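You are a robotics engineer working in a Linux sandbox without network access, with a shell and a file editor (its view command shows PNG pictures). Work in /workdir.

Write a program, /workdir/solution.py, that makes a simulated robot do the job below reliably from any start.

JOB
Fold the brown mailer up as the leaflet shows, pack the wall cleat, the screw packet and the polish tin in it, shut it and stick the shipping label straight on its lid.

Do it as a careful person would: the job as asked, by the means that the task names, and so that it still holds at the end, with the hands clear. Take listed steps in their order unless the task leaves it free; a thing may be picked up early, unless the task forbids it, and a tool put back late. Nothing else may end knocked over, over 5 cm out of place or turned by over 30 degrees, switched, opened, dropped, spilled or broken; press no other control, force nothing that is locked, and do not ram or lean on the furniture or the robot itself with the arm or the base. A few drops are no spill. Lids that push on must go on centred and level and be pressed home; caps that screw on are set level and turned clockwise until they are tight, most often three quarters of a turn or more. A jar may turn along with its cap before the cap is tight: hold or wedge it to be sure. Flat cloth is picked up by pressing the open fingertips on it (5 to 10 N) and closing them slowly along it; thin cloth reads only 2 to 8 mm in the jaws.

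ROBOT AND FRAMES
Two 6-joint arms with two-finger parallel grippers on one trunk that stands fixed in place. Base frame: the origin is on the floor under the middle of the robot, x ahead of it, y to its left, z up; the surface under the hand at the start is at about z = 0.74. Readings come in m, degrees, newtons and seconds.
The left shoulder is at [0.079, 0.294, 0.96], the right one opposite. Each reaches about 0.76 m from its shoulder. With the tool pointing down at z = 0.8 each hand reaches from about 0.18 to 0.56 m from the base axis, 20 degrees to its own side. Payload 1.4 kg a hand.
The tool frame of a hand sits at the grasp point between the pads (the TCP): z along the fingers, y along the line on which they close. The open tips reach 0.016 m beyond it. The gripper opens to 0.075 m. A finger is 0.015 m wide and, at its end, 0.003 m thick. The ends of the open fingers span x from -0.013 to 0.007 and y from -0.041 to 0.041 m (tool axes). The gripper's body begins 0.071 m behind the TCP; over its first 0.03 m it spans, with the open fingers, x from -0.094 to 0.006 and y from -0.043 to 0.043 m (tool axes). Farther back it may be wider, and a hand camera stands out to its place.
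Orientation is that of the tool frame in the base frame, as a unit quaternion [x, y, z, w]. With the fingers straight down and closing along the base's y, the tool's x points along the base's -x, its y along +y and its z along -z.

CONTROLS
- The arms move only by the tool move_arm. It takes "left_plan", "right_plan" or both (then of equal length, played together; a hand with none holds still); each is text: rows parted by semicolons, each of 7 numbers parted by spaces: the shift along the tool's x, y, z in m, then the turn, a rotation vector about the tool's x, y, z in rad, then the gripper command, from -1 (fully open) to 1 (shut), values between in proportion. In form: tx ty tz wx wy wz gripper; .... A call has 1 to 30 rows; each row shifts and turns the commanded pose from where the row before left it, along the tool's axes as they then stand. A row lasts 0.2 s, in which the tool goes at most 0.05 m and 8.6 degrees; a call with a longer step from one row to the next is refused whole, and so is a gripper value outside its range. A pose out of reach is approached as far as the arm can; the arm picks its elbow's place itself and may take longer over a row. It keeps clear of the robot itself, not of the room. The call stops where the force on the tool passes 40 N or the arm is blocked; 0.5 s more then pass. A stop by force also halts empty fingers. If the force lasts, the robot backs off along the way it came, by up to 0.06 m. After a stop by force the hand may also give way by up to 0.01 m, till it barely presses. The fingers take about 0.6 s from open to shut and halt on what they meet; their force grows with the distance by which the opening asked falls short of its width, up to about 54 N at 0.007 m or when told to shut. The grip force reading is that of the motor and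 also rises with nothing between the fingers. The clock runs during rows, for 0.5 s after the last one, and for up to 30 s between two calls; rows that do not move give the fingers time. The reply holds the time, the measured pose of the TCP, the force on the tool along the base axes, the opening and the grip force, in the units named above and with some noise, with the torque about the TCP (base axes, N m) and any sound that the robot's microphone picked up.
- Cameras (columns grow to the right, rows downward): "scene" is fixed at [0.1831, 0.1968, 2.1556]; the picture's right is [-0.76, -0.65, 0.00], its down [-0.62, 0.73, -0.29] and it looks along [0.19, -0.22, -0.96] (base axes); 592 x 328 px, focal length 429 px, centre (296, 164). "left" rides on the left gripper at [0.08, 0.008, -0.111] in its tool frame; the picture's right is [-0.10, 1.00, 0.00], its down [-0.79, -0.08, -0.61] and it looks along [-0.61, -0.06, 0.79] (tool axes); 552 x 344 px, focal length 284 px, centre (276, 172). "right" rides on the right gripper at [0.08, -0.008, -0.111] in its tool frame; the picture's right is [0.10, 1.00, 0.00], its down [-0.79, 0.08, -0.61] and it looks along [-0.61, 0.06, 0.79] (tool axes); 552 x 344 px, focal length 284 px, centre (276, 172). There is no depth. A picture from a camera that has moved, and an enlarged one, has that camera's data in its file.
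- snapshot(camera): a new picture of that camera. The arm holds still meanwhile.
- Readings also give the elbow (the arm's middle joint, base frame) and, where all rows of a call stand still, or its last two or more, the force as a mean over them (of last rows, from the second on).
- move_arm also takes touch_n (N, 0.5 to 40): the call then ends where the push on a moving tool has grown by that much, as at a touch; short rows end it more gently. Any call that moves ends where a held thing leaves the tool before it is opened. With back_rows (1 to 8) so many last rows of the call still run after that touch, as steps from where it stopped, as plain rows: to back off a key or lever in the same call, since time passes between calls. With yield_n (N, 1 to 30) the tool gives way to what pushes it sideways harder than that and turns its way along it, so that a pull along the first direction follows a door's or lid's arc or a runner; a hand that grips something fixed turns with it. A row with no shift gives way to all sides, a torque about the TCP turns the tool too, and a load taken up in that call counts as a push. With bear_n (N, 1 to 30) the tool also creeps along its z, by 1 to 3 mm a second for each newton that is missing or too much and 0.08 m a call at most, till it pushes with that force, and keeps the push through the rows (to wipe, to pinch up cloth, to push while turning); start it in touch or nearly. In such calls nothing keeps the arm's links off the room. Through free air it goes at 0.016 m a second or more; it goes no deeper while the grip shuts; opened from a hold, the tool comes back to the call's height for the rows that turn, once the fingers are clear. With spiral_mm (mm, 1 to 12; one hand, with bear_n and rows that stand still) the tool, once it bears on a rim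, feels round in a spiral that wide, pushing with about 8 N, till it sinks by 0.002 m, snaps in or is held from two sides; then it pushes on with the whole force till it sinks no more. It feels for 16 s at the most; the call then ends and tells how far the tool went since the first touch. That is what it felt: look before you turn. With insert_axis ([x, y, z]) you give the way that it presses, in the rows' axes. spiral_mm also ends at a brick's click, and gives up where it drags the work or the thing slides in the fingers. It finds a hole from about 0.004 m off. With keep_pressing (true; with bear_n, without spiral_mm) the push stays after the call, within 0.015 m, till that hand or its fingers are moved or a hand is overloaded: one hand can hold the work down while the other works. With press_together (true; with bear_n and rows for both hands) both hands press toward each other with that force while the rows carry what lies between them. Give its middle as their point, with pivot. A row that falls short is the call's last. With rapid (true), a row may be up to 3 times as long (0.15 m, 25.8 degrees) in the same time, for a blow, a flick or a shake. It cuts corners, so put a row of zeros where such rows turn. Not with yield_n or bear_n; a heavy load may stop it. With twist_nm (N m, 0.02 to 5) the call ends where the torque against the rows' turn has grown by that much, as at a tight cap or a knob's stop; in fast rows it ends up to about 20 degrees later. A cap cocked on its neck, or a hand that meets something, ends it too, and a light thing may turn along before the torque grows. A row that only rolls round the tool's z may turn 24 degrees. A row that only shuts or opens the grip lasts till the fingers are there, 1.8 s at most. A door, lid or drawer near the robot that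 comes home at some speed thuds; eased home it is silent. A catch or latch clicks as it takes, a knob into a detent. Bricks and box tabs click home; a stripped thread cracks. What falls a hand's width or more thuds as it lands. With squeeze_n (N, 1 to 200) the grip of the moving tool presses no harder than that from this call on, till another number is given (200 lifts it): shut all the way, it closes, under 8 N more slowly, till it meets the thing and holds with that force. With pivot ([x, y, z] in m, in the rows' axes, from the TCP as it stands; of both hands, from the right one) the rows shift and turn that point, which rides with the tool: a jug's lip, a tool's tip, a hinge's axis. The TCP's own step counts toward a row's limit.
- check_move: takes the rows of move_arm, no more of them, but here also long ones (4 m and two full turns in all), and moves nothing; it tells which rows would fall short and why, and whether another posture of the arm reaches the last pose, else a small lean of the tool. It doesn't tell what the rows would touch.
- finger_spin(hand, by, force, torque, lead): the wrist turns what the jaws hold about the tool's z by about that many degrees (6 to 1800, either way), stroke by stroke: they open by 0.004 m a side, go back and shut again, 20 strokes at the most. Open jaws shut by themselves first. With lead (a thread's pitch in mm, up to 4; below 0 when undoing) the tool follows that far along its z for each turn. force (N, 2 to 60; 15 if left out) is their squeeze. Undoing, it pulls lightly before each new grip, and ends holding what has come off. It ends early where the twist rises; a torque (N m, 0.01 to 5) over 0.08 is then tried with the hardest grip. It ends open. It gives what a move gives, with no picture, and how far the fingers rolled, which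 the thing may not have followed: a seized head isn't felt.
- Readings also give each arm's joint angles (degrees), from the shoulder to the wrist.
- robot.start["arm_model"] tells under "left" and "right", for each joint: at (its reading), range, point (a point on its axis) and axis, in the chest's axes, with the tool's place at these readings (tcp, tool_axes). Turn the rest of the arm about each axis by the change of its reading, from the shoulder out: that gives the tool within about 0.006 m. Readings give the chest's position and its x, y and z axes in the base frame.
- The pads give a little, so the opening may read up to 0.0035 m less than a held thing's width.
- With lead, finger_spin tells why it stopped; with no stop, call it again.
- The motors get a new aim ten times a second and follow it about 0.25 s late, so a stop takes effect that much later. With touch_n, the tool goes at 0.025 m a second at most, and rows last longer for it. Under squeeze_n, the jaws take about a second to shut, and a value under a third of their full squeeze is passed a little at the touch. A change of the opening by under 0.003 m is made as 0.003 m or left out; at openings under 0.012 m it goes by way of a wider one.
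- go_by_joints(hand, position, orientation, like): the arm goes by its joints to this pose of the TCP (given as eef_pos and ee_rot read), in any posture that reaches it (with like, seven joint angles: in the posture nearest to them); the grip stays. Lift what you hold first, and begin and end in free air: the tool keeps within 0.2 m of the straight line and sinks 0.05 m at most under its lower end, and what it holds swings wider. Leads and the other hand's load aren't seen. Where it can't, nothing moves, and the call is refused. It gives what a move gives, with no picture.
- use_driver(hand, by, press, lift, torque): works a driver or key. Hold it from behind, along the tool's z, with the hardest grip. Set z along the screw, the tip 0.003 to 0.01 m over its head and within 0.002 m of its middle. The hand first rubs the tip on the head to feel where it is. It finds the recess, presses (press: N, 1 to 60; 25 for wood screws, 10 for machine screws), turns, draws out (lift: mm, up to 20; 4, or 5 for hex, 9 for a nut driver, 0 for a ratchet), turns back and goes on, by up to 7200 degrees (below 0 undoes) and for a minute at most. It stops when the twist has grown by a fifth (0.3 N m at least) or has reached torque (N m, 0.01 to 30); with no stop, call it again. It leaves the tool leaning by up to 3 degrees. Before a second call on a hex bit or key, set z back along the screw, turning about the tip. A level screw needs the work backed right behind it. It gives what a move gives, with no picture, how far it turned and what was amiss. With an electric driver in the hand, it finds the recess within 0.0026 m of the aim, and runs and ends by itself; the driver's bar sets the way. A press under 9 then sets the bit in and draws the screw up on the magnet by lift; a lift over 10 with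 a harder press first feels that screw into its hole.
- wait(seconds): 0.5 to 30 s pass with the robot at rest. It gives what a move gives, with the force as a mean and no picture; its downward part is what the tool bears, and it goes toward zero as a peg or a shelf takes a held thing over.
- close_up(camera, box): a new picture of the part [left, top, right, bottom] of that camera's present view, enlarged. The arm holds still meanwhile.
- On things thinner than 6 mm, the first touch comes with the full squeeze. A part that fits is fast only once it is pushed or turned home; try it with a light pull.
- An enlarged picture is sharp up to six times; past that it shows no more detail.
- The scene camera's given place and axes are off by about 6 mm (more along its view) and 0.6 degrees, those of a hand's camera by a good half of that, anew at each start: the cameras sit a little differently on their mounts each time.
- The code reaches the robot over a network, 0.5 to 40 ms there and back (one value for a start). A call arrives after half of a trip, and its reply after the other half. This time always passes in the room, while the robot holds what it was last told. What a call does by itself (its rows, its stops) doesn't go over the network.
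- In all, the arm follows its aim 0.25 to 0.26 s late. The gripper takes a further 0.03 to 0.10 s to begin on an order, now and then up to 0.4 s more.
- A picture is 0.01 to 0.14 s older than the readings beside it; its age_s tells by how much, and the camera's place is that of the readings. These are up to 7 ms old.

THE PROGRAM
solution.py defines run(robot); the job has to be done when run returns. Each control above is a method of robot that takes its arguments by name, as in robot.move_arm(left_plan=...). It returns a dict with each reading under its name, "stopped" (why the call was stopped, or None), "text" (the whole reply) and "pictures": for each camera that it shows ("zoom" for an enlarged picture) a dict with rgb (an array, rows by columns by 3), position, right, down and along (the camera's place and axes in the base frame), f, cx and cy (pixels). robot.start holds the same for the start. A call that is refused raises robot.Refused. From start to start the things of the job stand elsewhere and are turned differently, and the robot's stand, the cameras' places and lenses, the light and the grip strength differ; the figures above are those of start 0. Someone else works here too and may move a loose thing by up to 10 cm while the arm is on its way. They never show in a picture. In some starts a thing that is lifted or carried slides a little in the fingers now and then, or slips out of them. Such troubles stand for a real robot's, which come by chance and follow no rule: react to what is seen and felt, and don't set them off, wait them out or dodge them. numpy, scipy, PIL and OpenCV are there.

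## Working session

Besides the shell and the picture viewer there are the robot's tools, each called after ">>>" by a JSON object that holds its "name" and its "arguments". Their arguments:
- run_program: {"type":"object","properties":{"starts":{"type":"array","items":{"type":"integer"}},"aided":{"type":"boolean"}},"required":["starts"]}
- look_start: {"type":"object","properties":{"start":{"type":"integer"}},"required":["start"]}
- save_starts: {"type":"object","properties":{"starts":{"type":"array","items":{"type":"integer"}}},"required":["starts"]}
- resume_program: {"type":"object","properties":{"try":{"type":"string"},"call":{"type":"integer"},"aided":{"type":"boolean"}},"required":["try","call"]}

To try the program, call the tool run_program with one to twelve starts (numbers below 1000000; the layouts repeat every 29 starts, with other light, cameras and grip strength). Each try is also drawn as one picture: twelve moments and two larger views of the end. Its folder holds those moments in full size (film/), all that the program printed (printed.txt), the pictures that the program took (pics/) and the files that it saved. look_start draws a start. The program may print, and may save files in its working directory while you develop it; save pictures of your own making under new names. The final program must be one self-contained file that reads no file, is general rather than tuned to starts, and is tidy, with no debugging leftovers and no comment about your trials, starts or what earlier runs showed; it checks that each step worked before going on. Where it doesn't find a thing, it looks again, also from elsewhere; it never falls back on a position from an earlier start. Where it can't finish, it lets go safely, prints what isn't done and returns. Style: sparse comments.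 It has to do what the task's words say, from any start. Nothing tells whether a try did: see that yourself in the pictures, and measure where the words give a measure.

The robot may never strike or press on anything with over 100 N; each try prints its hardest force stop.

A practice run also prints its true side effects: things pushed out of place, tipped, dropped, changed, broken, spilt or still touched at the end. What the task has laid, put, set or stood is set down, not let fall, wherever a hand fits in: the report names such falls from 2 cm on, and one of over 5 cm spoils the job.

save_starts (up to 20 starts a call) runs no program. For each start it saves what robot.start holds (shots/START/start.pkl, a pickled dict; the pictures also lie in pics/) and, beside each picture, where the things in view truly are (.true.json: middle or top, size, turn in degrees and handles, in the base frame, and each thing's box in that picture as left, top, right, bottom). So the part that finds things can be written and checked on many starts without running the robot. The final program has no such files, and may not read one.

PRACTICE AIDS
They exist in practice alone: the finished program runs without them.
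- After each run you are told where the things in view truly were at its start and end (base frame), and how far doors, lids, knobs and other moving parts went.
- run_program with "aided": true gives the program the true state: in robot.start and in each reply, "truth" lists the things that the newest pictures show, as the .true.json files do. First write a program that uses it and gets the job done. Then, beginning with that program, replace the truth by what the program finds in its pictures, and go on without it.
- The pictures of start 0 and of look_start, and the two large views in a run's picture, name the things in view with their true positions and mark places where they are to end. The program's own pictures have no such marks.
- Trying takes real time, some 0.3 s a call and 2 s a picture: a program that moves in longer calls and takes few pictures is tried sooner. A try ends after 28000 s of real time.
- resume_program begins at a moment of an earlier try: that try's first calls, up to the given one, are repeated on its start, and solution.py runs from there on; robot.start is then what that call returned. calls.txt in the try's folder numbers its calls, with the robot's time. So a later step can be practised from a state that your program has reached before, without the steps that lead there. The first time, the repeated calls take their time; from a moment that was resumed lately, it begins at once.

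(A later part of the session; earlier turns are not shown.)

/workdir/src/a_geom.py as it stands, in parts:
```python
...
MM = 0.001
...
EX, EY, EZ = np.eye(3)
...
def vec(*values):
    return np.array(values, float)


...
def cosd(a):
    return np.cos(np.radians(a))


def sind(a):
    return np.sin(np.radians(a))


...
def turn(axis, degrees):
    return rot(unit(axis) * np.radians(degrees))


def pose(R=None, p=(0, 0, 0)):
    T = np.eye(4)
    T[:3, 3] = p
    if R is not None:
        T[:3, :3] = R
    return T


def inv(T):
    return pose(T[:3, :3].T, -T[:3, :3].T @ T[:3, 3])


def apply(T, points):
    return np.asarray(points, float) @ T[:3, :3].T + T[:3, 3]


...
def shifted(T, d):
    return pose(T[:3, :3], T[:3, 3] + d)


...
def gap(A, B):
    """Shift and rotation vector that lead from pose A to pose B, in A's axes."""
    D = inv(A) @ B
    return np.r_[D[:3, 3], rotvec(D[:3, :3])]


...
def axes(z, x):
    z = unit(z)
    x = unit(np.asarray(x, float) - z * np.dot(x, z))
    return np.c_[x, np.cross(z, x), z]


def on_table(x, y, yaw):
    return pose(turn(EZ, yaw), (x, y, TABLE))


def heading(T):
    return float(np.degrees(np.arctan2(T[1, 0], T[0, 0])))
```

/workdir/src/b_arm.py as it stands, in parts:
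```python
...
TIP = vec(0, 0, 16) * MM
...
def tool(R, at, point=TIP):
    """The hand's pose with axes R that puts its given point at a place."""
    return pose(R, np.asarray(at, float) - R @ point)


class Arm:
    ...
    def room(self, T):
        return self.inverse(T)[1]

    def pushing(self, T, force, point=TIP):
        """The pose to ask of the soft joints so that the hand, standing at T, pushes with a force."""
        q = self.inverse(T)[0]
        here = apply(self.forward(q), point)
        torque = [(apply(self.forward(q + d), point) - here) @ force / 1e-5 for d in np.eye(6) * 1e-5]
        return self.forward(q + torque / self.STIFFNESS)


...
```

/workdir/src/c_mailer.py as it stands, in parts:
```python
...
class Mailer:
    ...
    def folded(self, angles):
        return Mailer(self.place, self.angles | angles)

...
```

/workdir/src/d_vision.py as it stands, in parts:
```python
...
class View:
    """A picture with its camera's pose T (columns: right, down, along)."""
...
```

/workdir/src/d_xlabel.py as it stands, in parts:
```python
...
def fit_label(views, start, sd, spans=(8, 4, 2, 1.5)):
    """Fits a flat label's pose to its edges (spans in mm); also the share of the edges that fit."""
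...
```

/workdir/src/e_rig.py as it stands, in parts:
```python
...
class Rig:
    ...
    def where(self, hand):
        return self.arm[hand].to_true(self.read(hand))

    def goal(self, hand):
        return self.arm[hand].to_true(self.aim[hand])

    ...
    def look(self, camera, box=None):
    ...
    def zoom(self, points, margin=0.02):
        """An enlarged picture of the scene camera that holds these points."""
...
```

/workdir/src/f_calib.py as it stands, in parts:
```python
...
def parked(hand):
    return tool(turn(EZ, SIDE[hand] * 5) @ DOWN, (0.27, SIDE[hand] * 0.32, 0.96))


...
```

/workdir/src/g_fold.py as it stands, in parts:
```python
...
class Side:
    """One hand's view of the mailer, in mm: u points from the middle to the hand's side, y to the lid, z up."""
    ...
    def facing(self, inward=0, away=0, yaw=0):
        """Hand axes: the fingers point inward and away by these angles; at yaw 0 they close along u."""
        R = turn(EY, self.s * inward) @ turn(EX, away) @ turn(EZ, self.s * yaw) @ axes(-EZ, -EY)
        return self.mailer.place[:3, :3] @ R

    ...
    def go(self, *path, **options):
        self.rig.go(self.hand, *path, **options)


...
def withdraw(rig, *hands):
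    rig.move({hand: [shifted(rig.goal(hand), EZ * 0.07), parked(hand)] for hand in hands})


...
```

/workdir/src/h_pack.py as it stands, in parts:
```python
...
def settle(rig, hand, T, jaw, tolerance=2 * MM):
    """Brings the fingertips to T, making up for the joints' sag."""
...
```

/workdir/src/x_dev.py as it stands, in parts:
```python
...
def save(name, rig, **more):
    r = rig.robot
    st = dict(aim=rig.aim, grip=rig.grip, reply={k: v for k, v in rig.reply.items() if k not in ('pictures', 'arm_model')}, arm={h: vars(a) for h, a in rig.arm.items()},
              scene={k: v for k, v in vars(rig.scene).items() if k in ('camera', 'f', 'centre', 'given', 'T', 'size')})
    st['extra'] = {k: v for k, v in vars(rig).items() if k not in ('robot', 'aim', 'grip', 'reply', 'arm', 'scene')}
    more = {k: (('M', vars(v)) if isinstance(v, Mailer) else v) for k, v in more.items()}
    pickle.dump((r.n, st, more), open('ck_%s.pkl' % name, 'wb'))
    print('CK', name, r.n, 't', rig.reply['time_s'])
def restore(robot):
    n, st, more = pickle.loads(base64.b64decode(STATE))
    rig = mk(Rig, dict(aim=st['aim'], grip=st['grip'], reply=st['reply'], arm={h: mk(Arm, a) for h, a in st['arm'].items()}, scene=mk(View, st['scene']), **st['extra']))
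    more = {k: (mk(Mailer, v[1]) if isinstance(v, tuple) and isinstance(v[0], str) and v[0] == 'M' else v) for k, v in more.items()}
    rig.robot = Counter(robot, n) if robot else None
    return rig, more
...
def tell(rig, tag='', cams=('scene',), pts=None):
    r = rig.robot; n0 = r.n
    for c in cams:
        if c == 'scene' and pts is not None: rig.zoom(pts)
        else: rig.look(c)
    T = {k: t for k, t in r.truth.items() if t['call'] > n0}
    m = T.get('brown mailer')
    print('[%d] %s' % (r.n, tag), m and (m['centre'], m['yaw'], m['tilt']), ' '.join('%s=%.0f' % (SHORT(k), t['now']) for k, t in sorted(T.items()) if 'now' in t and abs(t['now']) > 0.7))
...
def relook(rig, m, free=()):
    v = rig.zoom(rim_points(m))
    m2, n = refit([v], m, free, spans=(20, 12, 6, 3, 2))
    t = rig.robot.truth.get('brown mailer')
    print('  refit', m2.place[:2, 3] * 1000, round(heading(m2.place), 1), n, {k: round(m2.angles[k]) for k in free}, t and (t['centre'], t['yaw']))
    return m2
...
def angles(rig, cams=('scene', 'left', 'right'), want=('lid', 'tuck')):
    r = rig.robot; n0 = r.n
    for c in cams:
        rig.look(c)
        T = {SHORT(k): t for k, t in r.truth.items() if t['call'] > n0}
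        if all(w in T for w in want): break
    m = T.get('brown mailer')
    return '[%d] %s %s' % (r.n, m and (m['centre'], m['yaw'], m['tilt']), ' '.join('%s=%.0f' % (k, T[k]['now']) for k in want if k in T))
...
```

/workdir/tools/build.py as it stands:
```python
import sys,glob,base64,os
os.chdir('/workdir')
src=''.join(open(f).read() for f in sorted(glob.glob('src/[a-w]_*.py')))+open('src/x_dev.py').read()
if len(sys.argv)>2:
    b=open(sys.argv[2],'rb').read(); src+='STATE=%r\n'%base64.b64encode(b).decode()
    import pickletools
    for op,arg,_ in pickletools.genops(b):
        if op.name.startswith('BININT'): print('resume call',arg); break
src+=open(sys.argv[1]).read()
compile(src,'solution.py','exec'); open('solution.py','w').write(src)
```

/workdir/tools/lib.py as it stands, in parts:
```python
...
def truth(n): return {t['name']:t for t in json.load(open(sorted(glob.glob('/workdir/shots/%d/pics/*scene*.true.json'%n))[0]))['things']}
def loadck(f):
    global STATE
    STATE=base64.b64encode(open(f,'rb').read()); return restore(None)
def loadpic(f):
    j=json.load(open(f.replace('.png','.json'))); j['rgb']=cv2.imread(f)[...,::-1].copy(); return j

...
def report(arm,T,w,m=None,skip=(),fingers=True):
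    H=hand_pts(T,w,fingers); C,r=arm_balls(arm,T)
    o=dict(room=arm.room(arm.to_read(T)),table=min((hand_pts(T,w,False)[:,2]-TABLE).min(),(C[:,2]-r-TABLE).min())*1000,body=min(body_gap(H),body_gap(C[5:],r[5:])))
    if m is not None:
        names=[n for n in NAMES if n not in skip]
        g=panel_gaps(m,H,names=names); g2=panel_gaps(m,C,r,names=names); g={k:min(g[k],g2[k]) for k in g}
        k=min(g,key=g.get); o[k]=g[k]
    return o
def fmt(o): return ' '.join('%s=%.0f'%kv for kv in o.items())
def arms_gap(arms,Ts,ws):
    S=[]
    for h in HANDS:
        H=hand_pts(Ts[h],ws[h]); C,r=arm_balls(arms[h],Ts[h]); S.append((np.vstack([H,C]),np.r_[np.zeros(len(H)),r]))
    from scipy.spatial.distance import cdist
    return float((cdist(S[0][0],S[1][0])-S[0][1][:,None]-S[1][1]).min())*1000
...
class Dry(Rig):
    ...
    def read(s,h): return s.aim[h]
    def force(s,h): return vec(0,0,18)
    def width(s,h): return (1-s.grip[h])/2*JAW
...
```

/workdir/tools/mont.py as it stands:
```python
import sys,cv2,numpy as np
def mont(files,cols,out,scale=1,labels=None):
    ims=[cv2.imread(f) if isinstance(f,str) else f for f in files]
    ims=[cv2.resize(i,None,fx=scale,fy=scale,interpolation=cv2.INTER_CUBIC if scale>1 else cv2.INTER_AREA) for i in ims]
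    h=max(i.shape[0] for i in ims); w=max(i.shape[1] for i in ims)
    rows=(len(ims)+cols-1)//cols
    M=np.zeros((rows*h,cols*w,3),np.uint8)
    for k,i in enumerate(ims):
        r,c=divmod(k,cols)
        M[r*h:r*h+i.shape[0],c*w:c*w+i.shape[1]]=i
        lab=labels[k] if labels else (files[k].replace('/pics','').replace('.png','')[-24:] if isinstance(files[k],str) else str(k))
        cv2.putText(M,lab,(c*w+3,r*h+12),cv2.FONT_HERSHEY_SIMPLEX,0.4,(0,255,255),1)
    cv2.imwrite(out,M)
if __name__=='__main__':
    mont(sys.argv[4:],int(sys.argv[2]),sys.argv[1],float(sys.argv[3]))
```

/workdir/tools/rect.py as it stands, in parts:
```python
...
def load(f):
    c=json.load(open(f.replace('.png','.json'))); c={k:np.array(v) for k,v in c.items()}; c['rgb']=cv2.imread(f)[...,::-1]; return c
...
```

View /workdir/v/a.png

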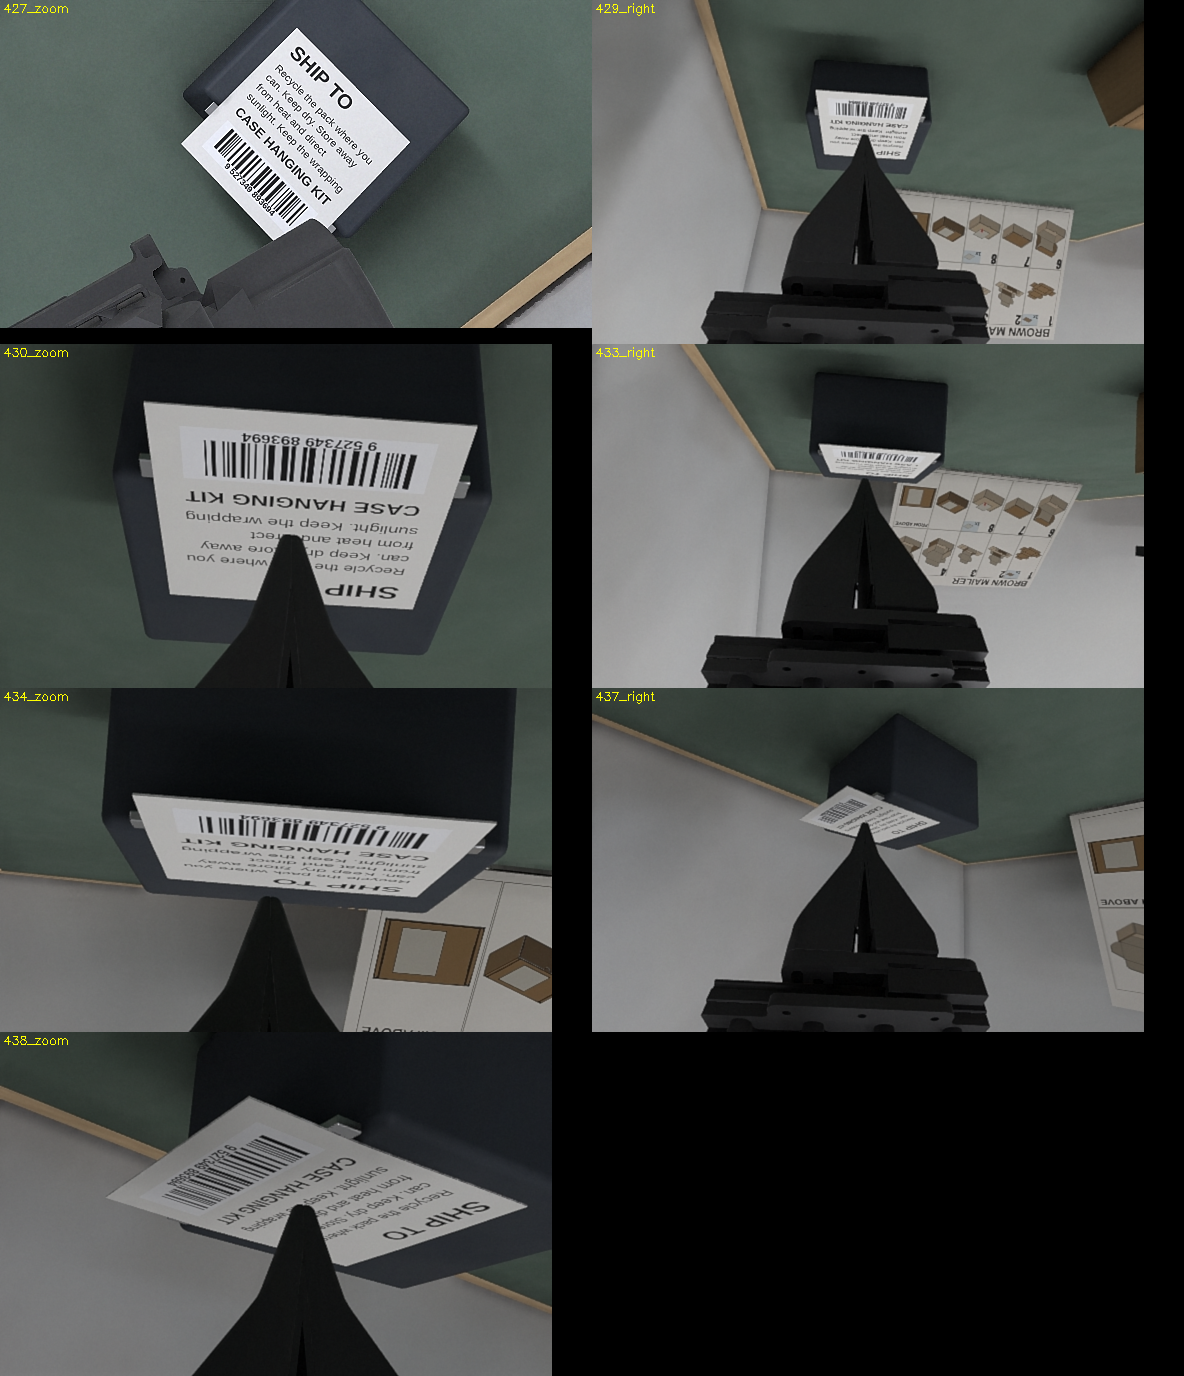

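```bash
cd /workdir && cat > src/x1.py <<'E'
def lab(rig,tag,cams=('scene',)):
    tell(rig,tag,cams)
    for k,v in rig.robot.truth.items():
        if 'label' in k and v['call']>=rig.robot.n-len(cams)+1 and 'feeder' not in k: print('    ',{a:b for a,b in v.items() if a not in('name','call')})
def run(robot):
    rig,st=restore(robot); m=st['m']
    rig.go('right',shifted(parked('right'),vec(-0.04,0.15,0.03)))
    L=on_table(0.49,-0.328,-81); L[2,3]=0.815
    box=lambda L:apply(L,vec((-60,-60,0),(60,60,0),(60,-60,0),(-60,60,0))*MM)
    v=rig.zoom(box(L),0.01)
    L,share=fit_label([v],L,vec(.01,.01,1e-4,1e-4,1e-4,.1),spans=(14,8,4,2,1.5))
    print(L[:3,3]*1000,heading(L),share)
    beta=35
    R=L[:3,:3]@turn(EX,90-beta)@turn(EZ,90)@axes(-EZ,-EY)
    def at(y,z): return tool(R,apply(L,vec(0,y,z)*MM))
    print(rig.arm['right'].room(at(-38,2)))
    rig.go('right',(at(-110,120),0.03),at(-75,20),rest=1)
    rig.zoom(box(L),0.04); rig.look('right')
    extra=settle(rig,'right',at(-56,3),0.03)
    print('extra',extra*1000)
    rig.go('right',shifted(at(-38,0),extra),step=0.008,rest=1)
    print(apply(inv(L),apply(rig.where('right'),TIP))*1000)
    lab(rig,'around',('right',))
    save('lab0',rig,m=m,L=L,extra=extra)
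    rig.go('right',(rig.goal('right'),0),rest=5)
    print(rig.width('right')*1000,rig.force('right'),apply(inv(L),apply(rig.where('right'),TIP))*1000)
    lab(rig,'shut',('right',))
    rig.zoom(box(L),0.04)
    for y,z in ((-45,15),(-60,35),(-80,60),(-110,90),(-130,130)):
        rig.go('right',shifted(at(y,z),extra),step=0.008,rest=1)
        print(rig.width('right')*1000,rig.force('right'),apply(inv(L),apply(rig.where('right'),TIP))*1000)
        lab(rig,'pull',('right',))
    rig.zoom(box(L),0.09)
    save('lab1',rig,m=m,L=L,extra=extra)
E
python3 tools/build.py src/x1.py runs/063_start16/ck_shut.pkl
```

```text
resume call 364
```

>>> {"name": "resume_program", "arguments": {"try": "063_start16", "call": 364, "aided": true}}

```text
start 16: the program crashed; ended at 644 s after 10 calls; force stops 1, the hardest at 40 N; side effects: kit label is still touched; picture: runs/065_start16/film.png
truly, at the start (base frame, m): brown mailer middle [0.359, -0.008, 0.741], turned -86.0 degrees; wall cleat middle [0.361, 0.336, 0.748], turned 73.0 degrees; brown mailer inside top [0.363, -0.008, 0.743], turned -86.0 degrees; screw packet middle [0.631, 0.23, 0.748], turned -30.0 degrees; polish tin middle [0.496, 0.379, 0.748], turned -11.0 degrees; shipping label middle [0.49, -0.328, 0.815], turned -81.0 degrees; brown mailer left inner wall middle [0.345, 0.204, 0.741], turned to 0.0 degrees (shut 90.0, open 0.0); brown mailer left wall top middle [0.347, 0.167, 0.741], turned to 0.0 degrees (shut 90.0, open 0.0); brown mailer left outer wall middle [0.35, 0.129, 0.741], turned to 0.0 degrees (shut 90.0, open 0.0); brown mailer left front ear middle [0.252, 0.114, 0.741], turned to -0.0 degrees (shut 90.0, open 0.0); brown mailer left back ear middle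 [0.449, 0.128, 0.741], turned to 0.0 degrees (shut 90.0, open 0.0); brown mailer right inner wall middle [0.373, -0.221, 0.741], turned to 0.0 degrees (shut 90.0, open 0.0); label feeder middle [0.522, -0.323, 0.777], turned -81.0 degrees; brown mailer left lid wing middle [0.55, 0.123, 0.741], turned to 0.0 degrees (shut 90.0, open 0.0); brown mailer front wall middle [0.26, -0.015, 0.741], turned to 0.0 degrees (shut 90.0, open 0.0); brown mailer right wall top middle [0.371, -0.184, 0.741], turned to 0.0 degrees (shut 90.0, open 0.0)
truly, at the end (base frame, m): shipping label middle [0.494, -0.328, 0.825], turned -81.0 degrees; label feeder middle [0.522, -0.323, 0.777], turned -81.0 degrees; brown mailer right wall top middle [0.363, -0.108, 0.811], turned to 81.7 degrees (shut 90.0, open 0.0); brown mailer right outer wall middle [0.363, -0.111, 0.776], turned to 89.7 degrees (shut 90.0, open 0.0); brown mailer right lid wing middle [0.362, -0.099, 0.782], turned to 92.7 degrees (shut 90.0, open 0.0); brown mailer left wall top middle [0.354, 0.092, 0.811], turned to 78.7 degrees (shut 90.0, open 0.0); brown mailer left outer wall middle [0.354, 0.096, 0.776], turned to 89.7 degrees (shut 90.0, open 0.0); brown mailer left inner wall middle [0.355, 0.088, 0.778], turned to 100.6 degrees (shut 90.0, open 0.0); brown mailer left lid wing middle [0.355, 0.083, 0.782], turned to 92.5 degrees (shut 90.0, open 0.0); brown mailer back wall middle [0.423, -0.005, 0.776], turned to 91.1 degrees (shut 90.0, open 0.0); brown mailer lid middle [0.359, -0.008, 0.808], turned to 91.0 degrees (shut 90.0, open 0.0); brown mailer front wall middle [0.293, -0.011, 0.776], turned to 89.2 degrees (shut 90.0, open 0.0); fence lock lever middle [0.64, 0.56, 0.935], turned to -0.0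 degrees (shut 0.0, open 75.0)
truly, parts that move: brown mailer left inner wall turns from 90 (shut) to 0 (open) degrees: 0 at the start, 0 to 100.6 on the way, 100.6 at the end; brown mailer left wall top turns from 90 (shut) to 0 (open) degrees: 0 at the start, 0 to 78.7 on the way, 78.7 at the end; brown mailer left outer wall turns from 90 (shut) to 0 (open) degrees: 0 at the start, 0 to 89.7 on the way, 89.7 at the end; brown mailer left front ear turns from 90 (shut) to 0 (open) degrees: -0 at the start, -0 to -0 on the way, -0 at the end; brown mailer left back ear turns from 90 (shut) to 0 (open) degrees: 0 at the start, 0 to 0 on the way, 0 at the end; brown mailer right inner wall turns from 90 (shut) to 0 (open) degrees: 0 at the start, 0 to 97.6 on the way, 97.6 at the end; brown mailer left lid wing turns from 90 (shut) to 0 (open) degrees: 0 at the start, 0 to 92.5 on the way, 92.5 at the end; brown mailer front wall turns from 90 (shut) to 0 (open) degrees: 0 at the start, 0 to 89.2 on the way, 89.2 at the end
[ 495.7 -317.8  815. ] -80.03453770196893 0.9875
18.114036989689815
extra [-0.7  1.4  0.8]
[ -0.6 -36.3   3.5]
[373] around None back=91 front=89 Linner=101 Lwing=92 Louter=90 Ltop=79 lid=91 Rwing=93 Router=90 Rtop=82
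     {'centre': [0.49, -0.328, 0.815], 'size': [0.092, 0.1, 0.0], 'yaw': -81.0, 'tilt': 0, 'foot_top_z': [0.814, 0.816]}
CK lab0 373 t 643.1
Traceback (most recent call last):
  File "solution.py", line 1432, in run
    rig.go('right',(rig.goal('right'),0),rest=5)
    ~~~~~~^^^^^^^^^^^^^^^^^^^^^^^^^^^^^^^^^^^^^^
  File "solution.py", line 716, in go
    self.move({hand: list(path)}, **options)
    ~~~~~~~~~^^^^^^^^^^^^^^^^^^^^^^^^^^^^^^^
  File "solution.py", line 694, in move
    self.play(tracks, **options)
    ~~~~~~~~~^^^^^^^^^^^^^^^^^^^
  File "solution.py", line 1388, in _logged
    try: _play(self,tracks,**o)
         ~~~~~^^^^^^^^^^^^^^^^^
  File "solution.py", line 713, in play
    raise Trouble(self.reply['stopped'] or text[text.index('out of reach'):].split('\n')[0])
<run_path>.Trouble: stopped in row 1 (right hand): the force on the tool passed its limit at 40 N (the readings are from after the stop); the commanded pose is now the measured one
```

```bash
cd /workdir/runs/065_start16; ls pics film | tail -30; tail -12 calls.txt; python3 /workdir/tools/mont.py /workdir/v/a.png 2 1 $(ls pics/*.png | tail -4)
```

```text
film:
00_634s.png
01_634s.png
02_634s.png
03_634s.png
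04_634s.png
05_634s.png
06_634s.png
07_634s.png
08_634s.png
09_644s.png
10_644s.png
11_644s.png

pics:
427_scene.json
427_scene.png
429_zoom.json
429_zoom.png
431_zoom.json
431_zoom.png
432_right.json
432_right.png
436_right.json
436_right.png
363 633.6 s wait
364 633.6 s snapshot
365 635.1 s move_arm
366 635.1 s close_up
367 639.7 s move_arm
368 639.7 s close_up
369 639.7 s snapshot
370 640.9 s move_arm
371 641.8 s move_arm
372 643.1 s move_arm
373 643.1 s snapshot
374 644.0 s move_arm
```

View /workdir/v/a.png

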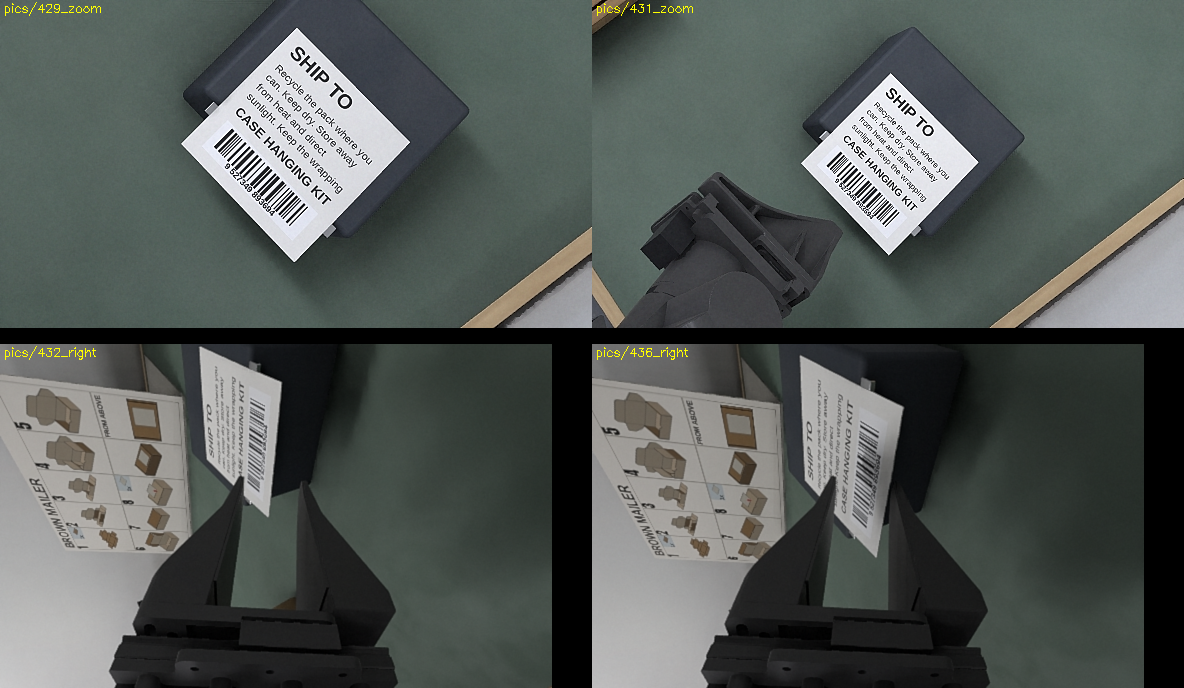

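View /workdir/runs/065_start16/film.png

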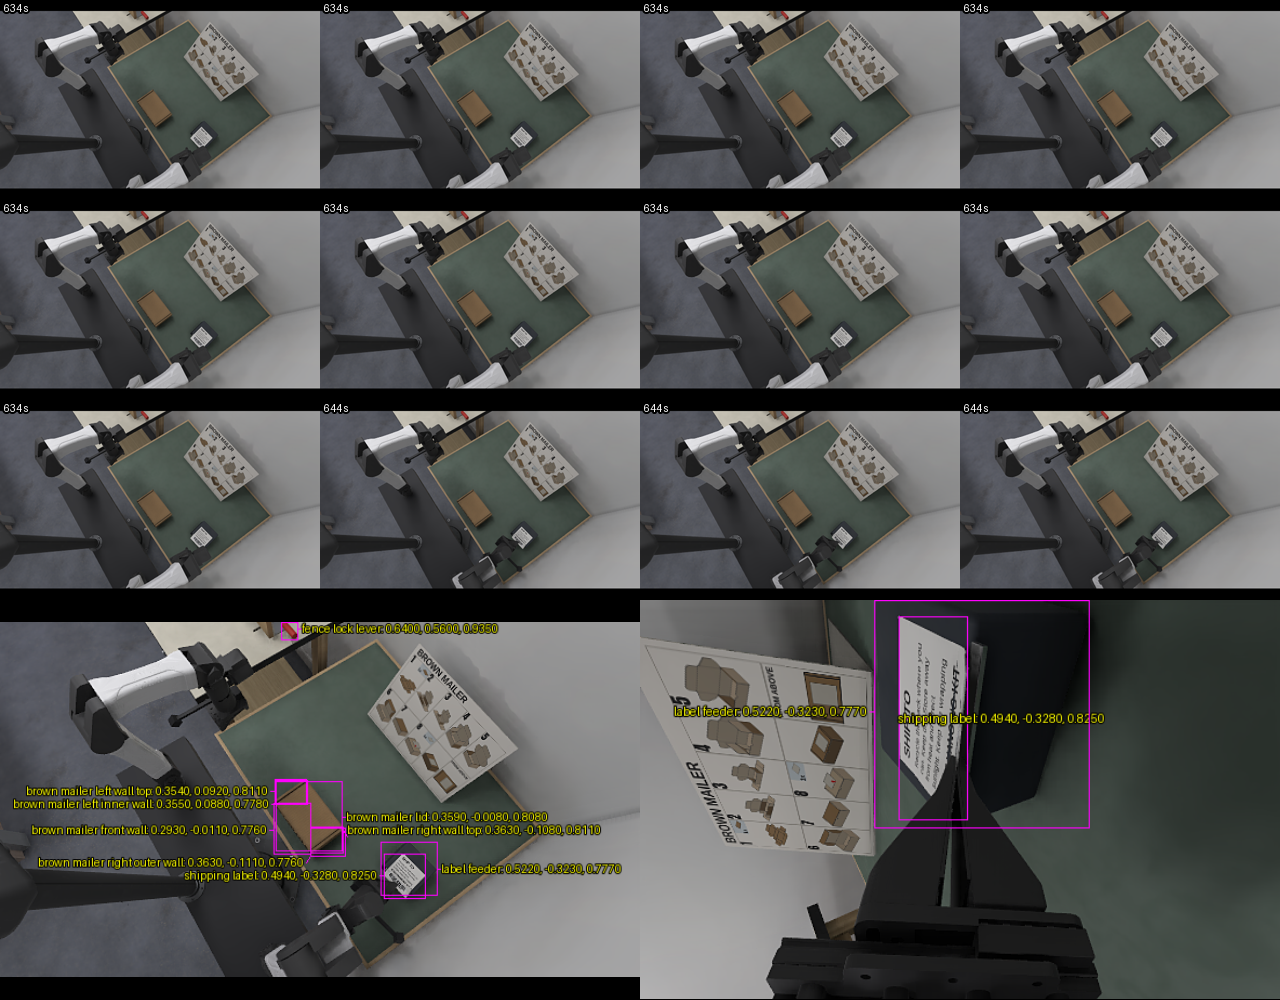

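```bash
cd /workdir; cat > /tmp/t.py <<'E'
exec(open('/workdir/tools/lib.py').read())
rig,st=loadck('runs/065_start16/ck_lab0.pkl'); L=st['L']
for n,aim,rep,o in pickle.load(open('runs/065_start16/log.pkl','rb'))[-3:]:
    rig.reply=rep
    print(n,apply(inv(L),apply(rig.where('right'),TIP))*1000,rep['right_contact_force'],rep['right_ft_torque'],rep['right_grip_width'],rep['right_finger_force'])
print(rep['text'])
E
python3 /tmp/t.py
```

```text
371 [ -0.3 -56.1   2. ] [1.4, -0.4, -3.5] [0.01, 0.11, 0.04] 0.0301 0.1
372 [ -0.6 -36.3   3.5] [-1.8, -1.6, 2.2] [-0.02, -0.02, 0.06] 0.0301 0.1
374 [  0.2 -32.7   9.9] [-0.2, -0.8, 0.6] [0.19, 0.0, 0.09] 0.0002 58.9
time_s: 644.0
left_eef_pos: [0.2789, 0.315, 0.976]
left_ee_rot: [-0.019, 1.0, 0.007, 0.022]
left_contact_force: [-1.5, -0.4, -1.3]
left_mean force: [-0.57, -0.68, -0.07]
left_ft_torque: [-0.03, -0.01, 0.03]
left_grip_width: 0.0
left_finger_force: 45.2
left_joint angles: [-3.3, -4.2, 0.0, 109.1, 72.5, 90.7, -1.0]
left_elbow: [0.0611, 0.3002, 1.223]
right_eef_pos: [0.4485, -0.333, 0.828]
right_ee_rot: [0.682, -0.565, 0.302, -0.352]
right_contact_force: [-0.2, -0.8, 0.6]
right_mean force: [-5.58, -0.6, 4.6]
right_ft_torque: [0.19, 0.0, 0.09]
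right_grip_width: 0.0002
right_finger_force: 58.9
right_joint angles: [-3.0, 20.8, 0.0, 156.3, -51.6, 79.6, -98.2]
right_elbow: [0.174, -0.3058, 1.207]
right joints allow a turn about the tool's z of: [220.0, -10.0]
chest position: [-0.0001, 0.0001, 0.9599]
chest axes: [[1.0, 0.0, 0.0001], [0.0, 1.0, 0.0], [-0.0001, 0.0, 1.0]]
stops so far: 1, the hardest at 40 N
stopped in row 1 (right hand): the force on the tool passed its limit at 40 N (the readings are from after the stop); the commanded pose is now the measured one
```

```bash
cd /workdir && cat > src/x1.py <<'E'
def lab(rig,tag,cams=('scene',)):
    r=rig.robot
    for c in cams: rig.look(c)
    for k,v in rig.robot.truth.items():
        if 'label' in k and v['call']>=rig.robot.n-len(cams)+1 and 'feeder' not in k: print('    ',r.n,tag,*[v[a] for a in ('centre','size','yaw','tilt','foot_top_z')])
def run(robot):
    rig,st=restore(robot); m=st['m']; L=st['L']; extra=st['extra']
    box=lambda L:apply(L,vec((-60,-60,0),(60,60,0),(60,-60,0),(-60,60,0))*MM)
    beta=35
    R=L[:3,:3]@turn(EX,90-beta)@turn(EZ,90)@axes(-EZ,-EY)
    def at(y,z): return shifted(tool(R,apply(L,vec(0,y,z)*MM)),extra)
    def say(tag):
        print(rig.width('right')*1000,rig.force('right'),apply(inv(L),apply(rig.where('right'),TIP))*1000,end=' ')
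        lab(rig,tag,('right',))
    for y,z,w in ((-35,4,24),(-33,8,16),(-32,10,8),(-32,10,4),(-32,10,0)):
        rig.go('right',(at(y,z),w*MM),rest=2)
        say(w)
    rig.zoom(box(L),0.04)
    for y,z in ((-28,22),(-24,35),(-20,50),(-20,65),(-30,80),(-60,100),(-90,130)):
        rig.go('right',at(y,z),step=0.004,rest=1)
        say('pull')
    rig.zoom(box(L),0.09)
    save('lab1',rig,m=m,L=L,extra=extra)
E
python3 tools/build.py src/x1.py runs/065_start16/ck_lab0.pkl
```

```text
resume call 373
```

>>> {"name": "resume_program", "arguments": {"try": "065_start16", "call": 373, "aided": true}}

```text
start 16: the program ran to its end; ended at 664 s after 26 calls; force stops 0; side effects: kit label is still touched; picture: runs/066_start16/film.png
truly, at the start (base frame, m): brown mailer middle [0.359, -0.008, 0.741], turned -86.0 degrees; wall cleat middle [0.361, 0.336, 0.748], turned 73.0 degrees; brown mailer inside top [0.363, -0.008, 0.743], turned -86.0 degrees; screw packet middle [0.631, 0.23, 0.748], turned -30.0 degrees; polish tin middle [0.496, 0.379, 0.748], turned -11.0 degrees; shipping label middle [0.49, -0.328, 0.815], turned -81.0 degrees; brown mailer left inner wall middle [0.345, 0.204, 0.741], turned to 0.0 degrees (shut 90.0, open 0.0); brown mailer left wall top middle [0.347, 0.167, 0.741], turned to 0.0 degrees (shut 90.0, open 0.0); brown mailer left outer wall middle [0.35, 0.129, 0.741], turned to 0.0 degrees (shut 90.0, open 0.0); brown mailer left front ear middle [0.252, 0.114, 0.741], turned to -0.0 degrees (shut 90.0, open 0.0); brown mailer left back ear middle [0.449, 0.128, 0.741], turned to 0.0 degrees (shut 90.0, open 0.0); brown mailer right inner wall middle [0.373, -0.221, 0.741], turned to 0.0 degrees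 (shut 90.0, open 0.0); label feeder middle [0.522, -0.323, 0.777], turned -81.0 degrees; brown mailer left lid wing middle [0.55, 0.123, 0.741], turned to 0.0 degrees (shut 90.0, open 0.0); brown mailer front wall middle [0.26, -0.015, 0.741], turned to 0.0 degrees (shut 90.0, open 0.0); brown mailer right wall top middle [0.371, -0.184, 0.741], turned to 0.0 degrees (shut 90.0, open 0.0)
truly, at the end (base frame, m): brown mailer middle [0.359, -0.008, 0.741], turned -88.0 degrees; shipping label middle [0.426, -0.337, 0.925], turned -81.0 degrees; label feeder middle [0.522, -0.323, 0.777], turned -81.0 degrees; brown mailer right wall top middle [0.363, -0.108, 0.811], turned to 81.7 degrees (shut 90.0, open 0.0); brown mailer left wall top middle [0.354, 0.092, 0.811], turned to 78.7 degrees (shut 90.0, open 0.0); brown mailer right outer wall middle [0.363, -0.111, 0.776], turned to 89.7 degrees (shut 90.0, open 0.0); brown mailer right inner wall middle [0.362, -0.104, 0.777], turned to 97.6 degrees (shut 90.0, open 0.0); brown mailer right lid wing middle [0.362, -0.099, 0.782], turned to 92.7 degrees (shut 90.0, open 0.0); brown mailer left outer wall middle [0.354, 0.096, 0.776], turned to 89.7 degrees (shut 90.0, open 0.0); brown mailer left inner wall middle [0.355, 0.088, 0.778], turned to 100.6 degrees (shut 90.0, open 0.0); brown mailer left lid wing middle [0.355, 0.083, 0.782], turned to 92.5 degrees (shut 90.0, open 0.0); brown mailer lid middle [0.359, -0.008, 0.808], turned to 91.0 degrees (shut 90.0, open 0.0); brown mailer front wall middle [0.293, -0.011, 0.776], turned to 89.2 degrees (shut 90.0, open 0.0); brown mailer back wall middle [0.423, -0.005, 0.776], turned to 91.1 degrees (shut 90.0, open 0.0); fence lock lever middle [0.64, 0.56,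 0.935], turned to -0.0 degrees (shut 0.0, open 75.0)
truly, parts that move: brown mailer left inner wall turns from 90 (shut) to 0 (open) degrees: 0 at the start, 0 to 100.6 on the way, 100.6 at the end; brown mailer left wall top turns from 90 (shut) to 0 (open) degrees: 0 at the start, 0 to 78.7 on the way, 78.7 at the end; brown mailer left outer wall turns from 90 (shut) to 0 (open) degrees: 0 at the start, 0 to 89.7 on the way, 89.7 at the end; brown mailer left front ear turns from 90 (shut) to 0 (open) degrees: -0 at the start, -0 to -0 on the way, -0 at the end; brown mailer left back ear turns from 90 (shut) to 0 (open) degrees: 0 at the start, 0 to 0 on the way, 0 at the end; brown mailer right inner wall turns from 90 (shut) to 0 (open) degrees: 0 at the start, 0 to 97.6 on the way, 97.6 at the end; brown mailer left lid wing turns from 90 (shut) to 0 (open) degrees: 0 at the start, 0 to 92.5 on the way, 92.5 at the end; brown mailer front wall turns from 90 (shut) to 0 (open) degrees: 0 at the start, 0 to 89.2 on the way, 89.2 at the end
24.1 [-1.8 -1.1 -4.2] [ -0.6 -35.1   3.2]      375 24 [0.49, -0.328, 0.815] [0.092, 0.1, 0.0] -81.0 0 [0.814, 0.816]
16.2 [-3.8 -0.7 -4. ] [ -0.5 -36.6   1.8]      377 16 [0.49, -0.328, 0.816] [0.092, 0.1, 0.0] -81.0 0 [0.815, 0.817]
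8.5 [ 0.3 -0.3 -3.1] [ -0.  -32.4   8.4]      379 8 [0.491, -0.328, 0.822] [0.092, 0.1, 0.0] -81.0 0 [0.815, 0.83]
4.8999999999999995 [-2.6 -0.8 -0.6] [  0.1 -32.3   8.2]      381 4 [0.491, -0.328, 0.823] [0.092, 0.1, 0.0] -81.0 0 [0.815, 0.831]
0.2 [-1.6  0.1  0.1] [  1.2 -31.2  10.2]      383 0 [0.493, -0.328, 0.825] [0.092, 0.1, 0.0] -81.0 0 [0.815, 0.835]
0.2 [-0.3  0.6 -4. ] [  1.7 -25.6  24.8]      386 pull [0.498, -0.328, 0.832] [0.092, 0.1, 0.0] -81.0 18 [0.815, 0.85]
0.2 [-1.2  0.4 -4.2] [  1.1 -21.7  37.1]      388 pull [0.499, -0.327, 0.838] [0.092, 0.1, 0.0] -81.0 28 [0.815, 0.862]
0.2 [-0.4 -0.8 -4.1] [  1.9 -17.3  52.2]      390 pull [0.499, -0.328, 0.846] [0.092, 0.1, 0.0] -81.0 40 [0.815, 0.878]
0.2 [-0.2  1.  -3.1] [  2.4 -18.   67. ]      392 pull [0.496, -0.328, 0.859] [0.092, 0.1, 0.0] -81.0 44 [0.826, 0.892]
0.2 [ 4.2  0.9 -1.7] [  1.9 -26.3  83.8]      394 pull [0.488, -0.328, 0.877] [0.092, 0.1, 0.0] -81.0 43 [0.844, 0.91]
0.2 [ 3.3  0.5 -1.9] [  1.6 -57.4 102.6]      396 pull [0.457, -0.333, 0.896] [0.092, 0.1, 0.0] -81.0 43 [0.862, 0.929]
0.2 [ 0.7  0.3 -3.2] [  1.2 -88.3 131.3]      398 pull [0.426, -0.337, 0.925] [0.092, 0.1, 0.0] -81.0 43 [0.891, 0.958]
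CK lab1 399 t 663.4
```

```bash
cd /workdir/runs/066_start16; python3 /workdir/tools/mont.py /workdir/v/a.png 3 0.75 $(ls pics/*.png | tail -10 | grep -v 'xx' | sed -n '1p;2p;3p;4p;5p;6p;7p;9p;10p')
```

```text
(no output)
```

View /workdir/v/a.png

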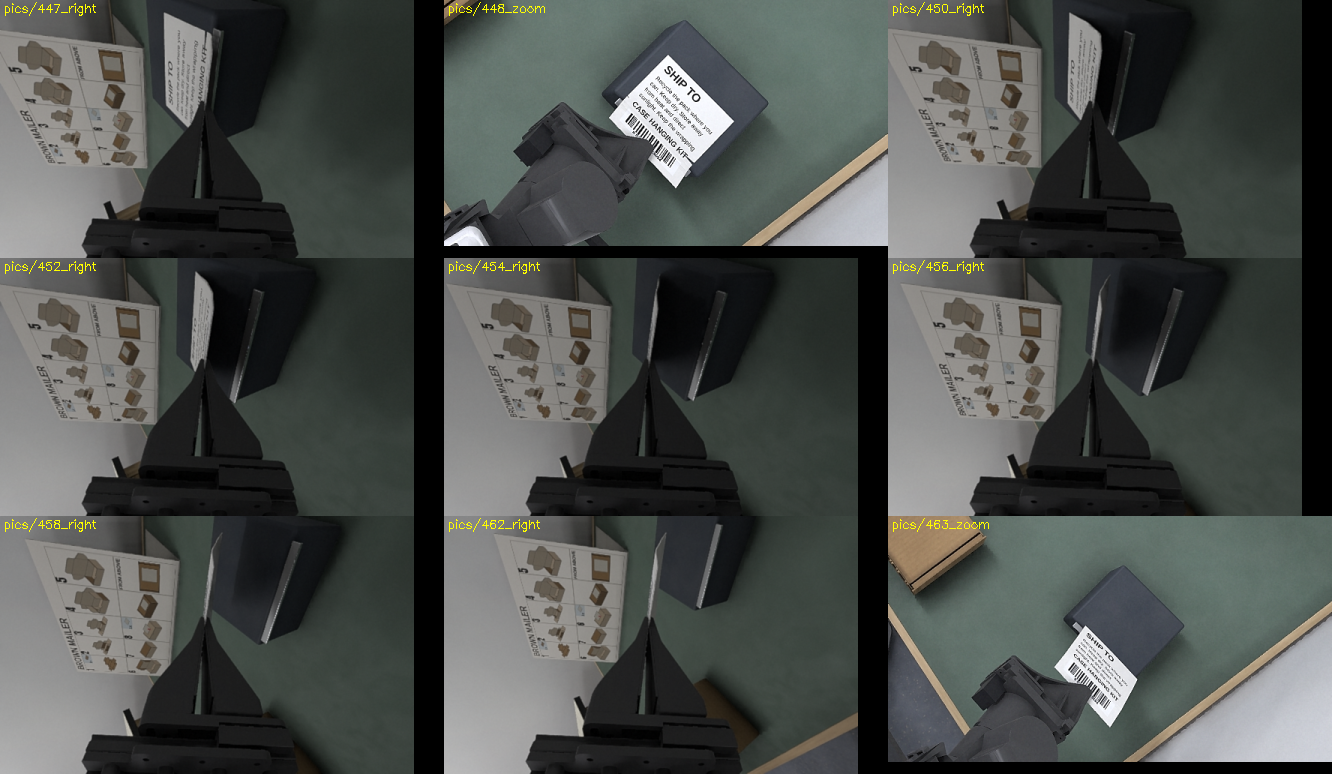

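```bash
cd /workdir; cat > /tmp/t.py <<'E'
exec(open('/workdir/tools/lib.py').read())
rig,st=loadck('runs/066_start16/ck_lab1.pkl'); m=st['m']; arm=rig.arm['right']
print(m.place[:3,3],heading(m.place),m.angles['lid'],m.angles['back'], m.at(0,200,0,'lid'))
P=m.place@pose(None,vec(20,0,70)*MM)
for beta in (35,45,55,65,75):
    R=P[:3,:3]@turn(EX,90-beta)@turn(EZ,90)@axes(-EZ,-EY)
    out=[]
    for y,z in ((50-85*cosd(beta+8),85*sind(beta+8)+20),(-16.7-18*cosd(beta),18*sind(beta)),(-55,8),(-60,60)):
        T=tool(R,apply(P,vec(0,y,z)*MM)); out.append(fmt(report(arm,T,0.01)))
    print(beta,out)
v=View(loadpic('runs/066_start16/pics/463_zoom.png'),'scene'); v.T=rig.scene.T
H=rig.where('right'); L=st['L']
R=L[:3,:3]@turn(EX,-42); 
G=pose(R,apply(H,TIP)+R[:,1]*0.035)
F,share=fit_label([v],G,vec(.004,.004,.002,.05,.02,.05))
print(share, gap(G,F)[:3]*1000,np.degrees(gap(G,F)[3:]), F[:3,3]*1000, heading(F))
E
python3 /tmp/t.py
```

```text
[ 0.4 -0.   0.7] -86.43243313422352 87.26963139584267 89.01624897558042 [ 0.4 -0.   0.8]
35 ['room=42 table=157 body=62', 'room=40 table=89 body=22', 'room=38 table=87 body=12', 'room=38 table=139 body=26']
45 ['room=51 table=175 body=83', 'room=50 table=100 body=44', 'room=48 table=96 body=26', 'room=48 table=148 body=42']
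55 ['room=52 table=191 body=109', 'room=59 table=110 body=61', 'room=55 table=103 body=35', 'room=56 table=155 body=48']
65 ['room=38 table=203 body=131', 'room=57 table=118 body=79', 'room=58 table=109 body=48', 'room=47 table=161 body=61']
75 ['room=24 table=211 body=158', 'room=46 table=124 body=97', 'room=49 table=115 body=64', 'room=38 table=167 body=74']
0.9125 [-1.8 -5.6  2.3] [1.  0.7 0.3] [ 431.6 -328.5  928.4] -80.29784373918484
```

```bash
cd /workdir && cat > src/x1.py <<'E'
def lab(rig,tag,cams=('scene',)):
    r=rig.robot
    for c in cams: rig.look(c)
    for k,v in rig.robot.truth.items():
        if k=='shipping label' and v['call']>=rig.robot.n-len(cams)+1: print('    ',r.n,tag,*[v[a] for a in ('centre','yaw','tilt','foot_top_z')],*[r.truth['brown mailer'][a] for a in('centre','yaw')])
def run(robot):
    rig,st=restore(robot); m=st['m']; L=st['L']; extra=st['extra']
    m=relook(rig,m.folded({'lid':91,'back':91}))
    P=m.place@pose(None,vec(20,0,69.5)*MM)
    box=lambda L:apply(L,vec((-60,-60,0),(60,60,0),(60,-60,0),(-60,60,0))*MM)
    beta=45
    R=P[:3,:3]@turn(EX,90-beta)@turn(EZ,90)@axes(-EZ,-EY)
    def at(y,z): return tool(R,apply(P,vec(0,y,z)*MM))
    def say(tag):
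        print(rig.width('right')*1000,rig.force('right'),apply(inv(P),apply(rig.where('right'),TIP))*1000,end=' ')
        lab(rig,tag)
    D=82; a0=beta+6
    rig.go('right',shifted(rig.goal('right'),EZ*0.04),at(50-D*cosd(a0),D*sind(a0)+40),step=0.025,rest=1)
    extra=settle(rig,'right',at(50-D*cosd(a0),D*sind(a0)+12),0,1*MM)
    say('hover')
    v=rig.zoom(box(P),0.06); rig.look('right')
    H=rig.where('right'); Rl=P[:3,:3]@turn(EX,-a0)
    G=pose(Rl,apply(H,TIP)+Rl[:,1]*0.032)
    F,share=fit_label([v],G,vec(.004,.004,.002,.05,.02,.05))
    print(share,apply(inv(P),apply(F,vec((-46,50,0),(46,50,0))*MM))*1000,heading(inv(P)@F))
    for a in (a0,42,32,22,10):
        r=np.interp(a,(10,30,a0),(79,81,D))
        rig.go('right',shifted(at(50-r*cosd(a),r*sind(a)),extra),step=0.004,rest=1)
        say(a)
    rig.zoom(box(P),0.06); rig.look('right')
    save('lab2',rig,m=m,P=P,extra=extra)
    left=Side(rig,m,'left')
    Rl=left.facing(25,-10)
    T=tool(Rl,apply(P,vec(0,25,0)*MM))
    print(fmt(report(rig.arm['left'],T,0.04)),arms_gap(rig.arm,{'left':T,'right':rig.goal('right')},{'left':0.04,'right':0}) if 0 else '') if 0 else None
    rig.go('left',(shifted(T,vec(0,0.1,0.08)),0.04),shifted(T,EZ*0.03),rest=1)
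    rig.go('left',shifted(T,EZ*0.005),rig.arm['left'].pushing(T,-EZ*8),step=0.006,rest=3)
    print('left',apply(inv(P),apply(rig.where('left'),TIP))*1000,rig.force('left'))
    say('pressed')
    rig.zoom(box(P),0.06); rig.look('right')
    rig.go('right',(rig.goal('right'),0.008),rest=3)
    say('open')
    rig.look('right')
    for y,z in ((-42,12),(-55,10),(-70,12),(-80,40)):
        rig.go('right',shifted(at(y,z),extra),step=0.004,rest=1)
        say('out'); rig.look('right')
    withdraw(rig,'left','right')
    say('free'); rig.zoom(box(P),0.06)
    save('lab3',rig,m=m,P=P,extra=extra)
E
python3 tools/build.py src/x1.py runs/066_start16/ck_lab1.pkl
```

```text
resume call 399
```

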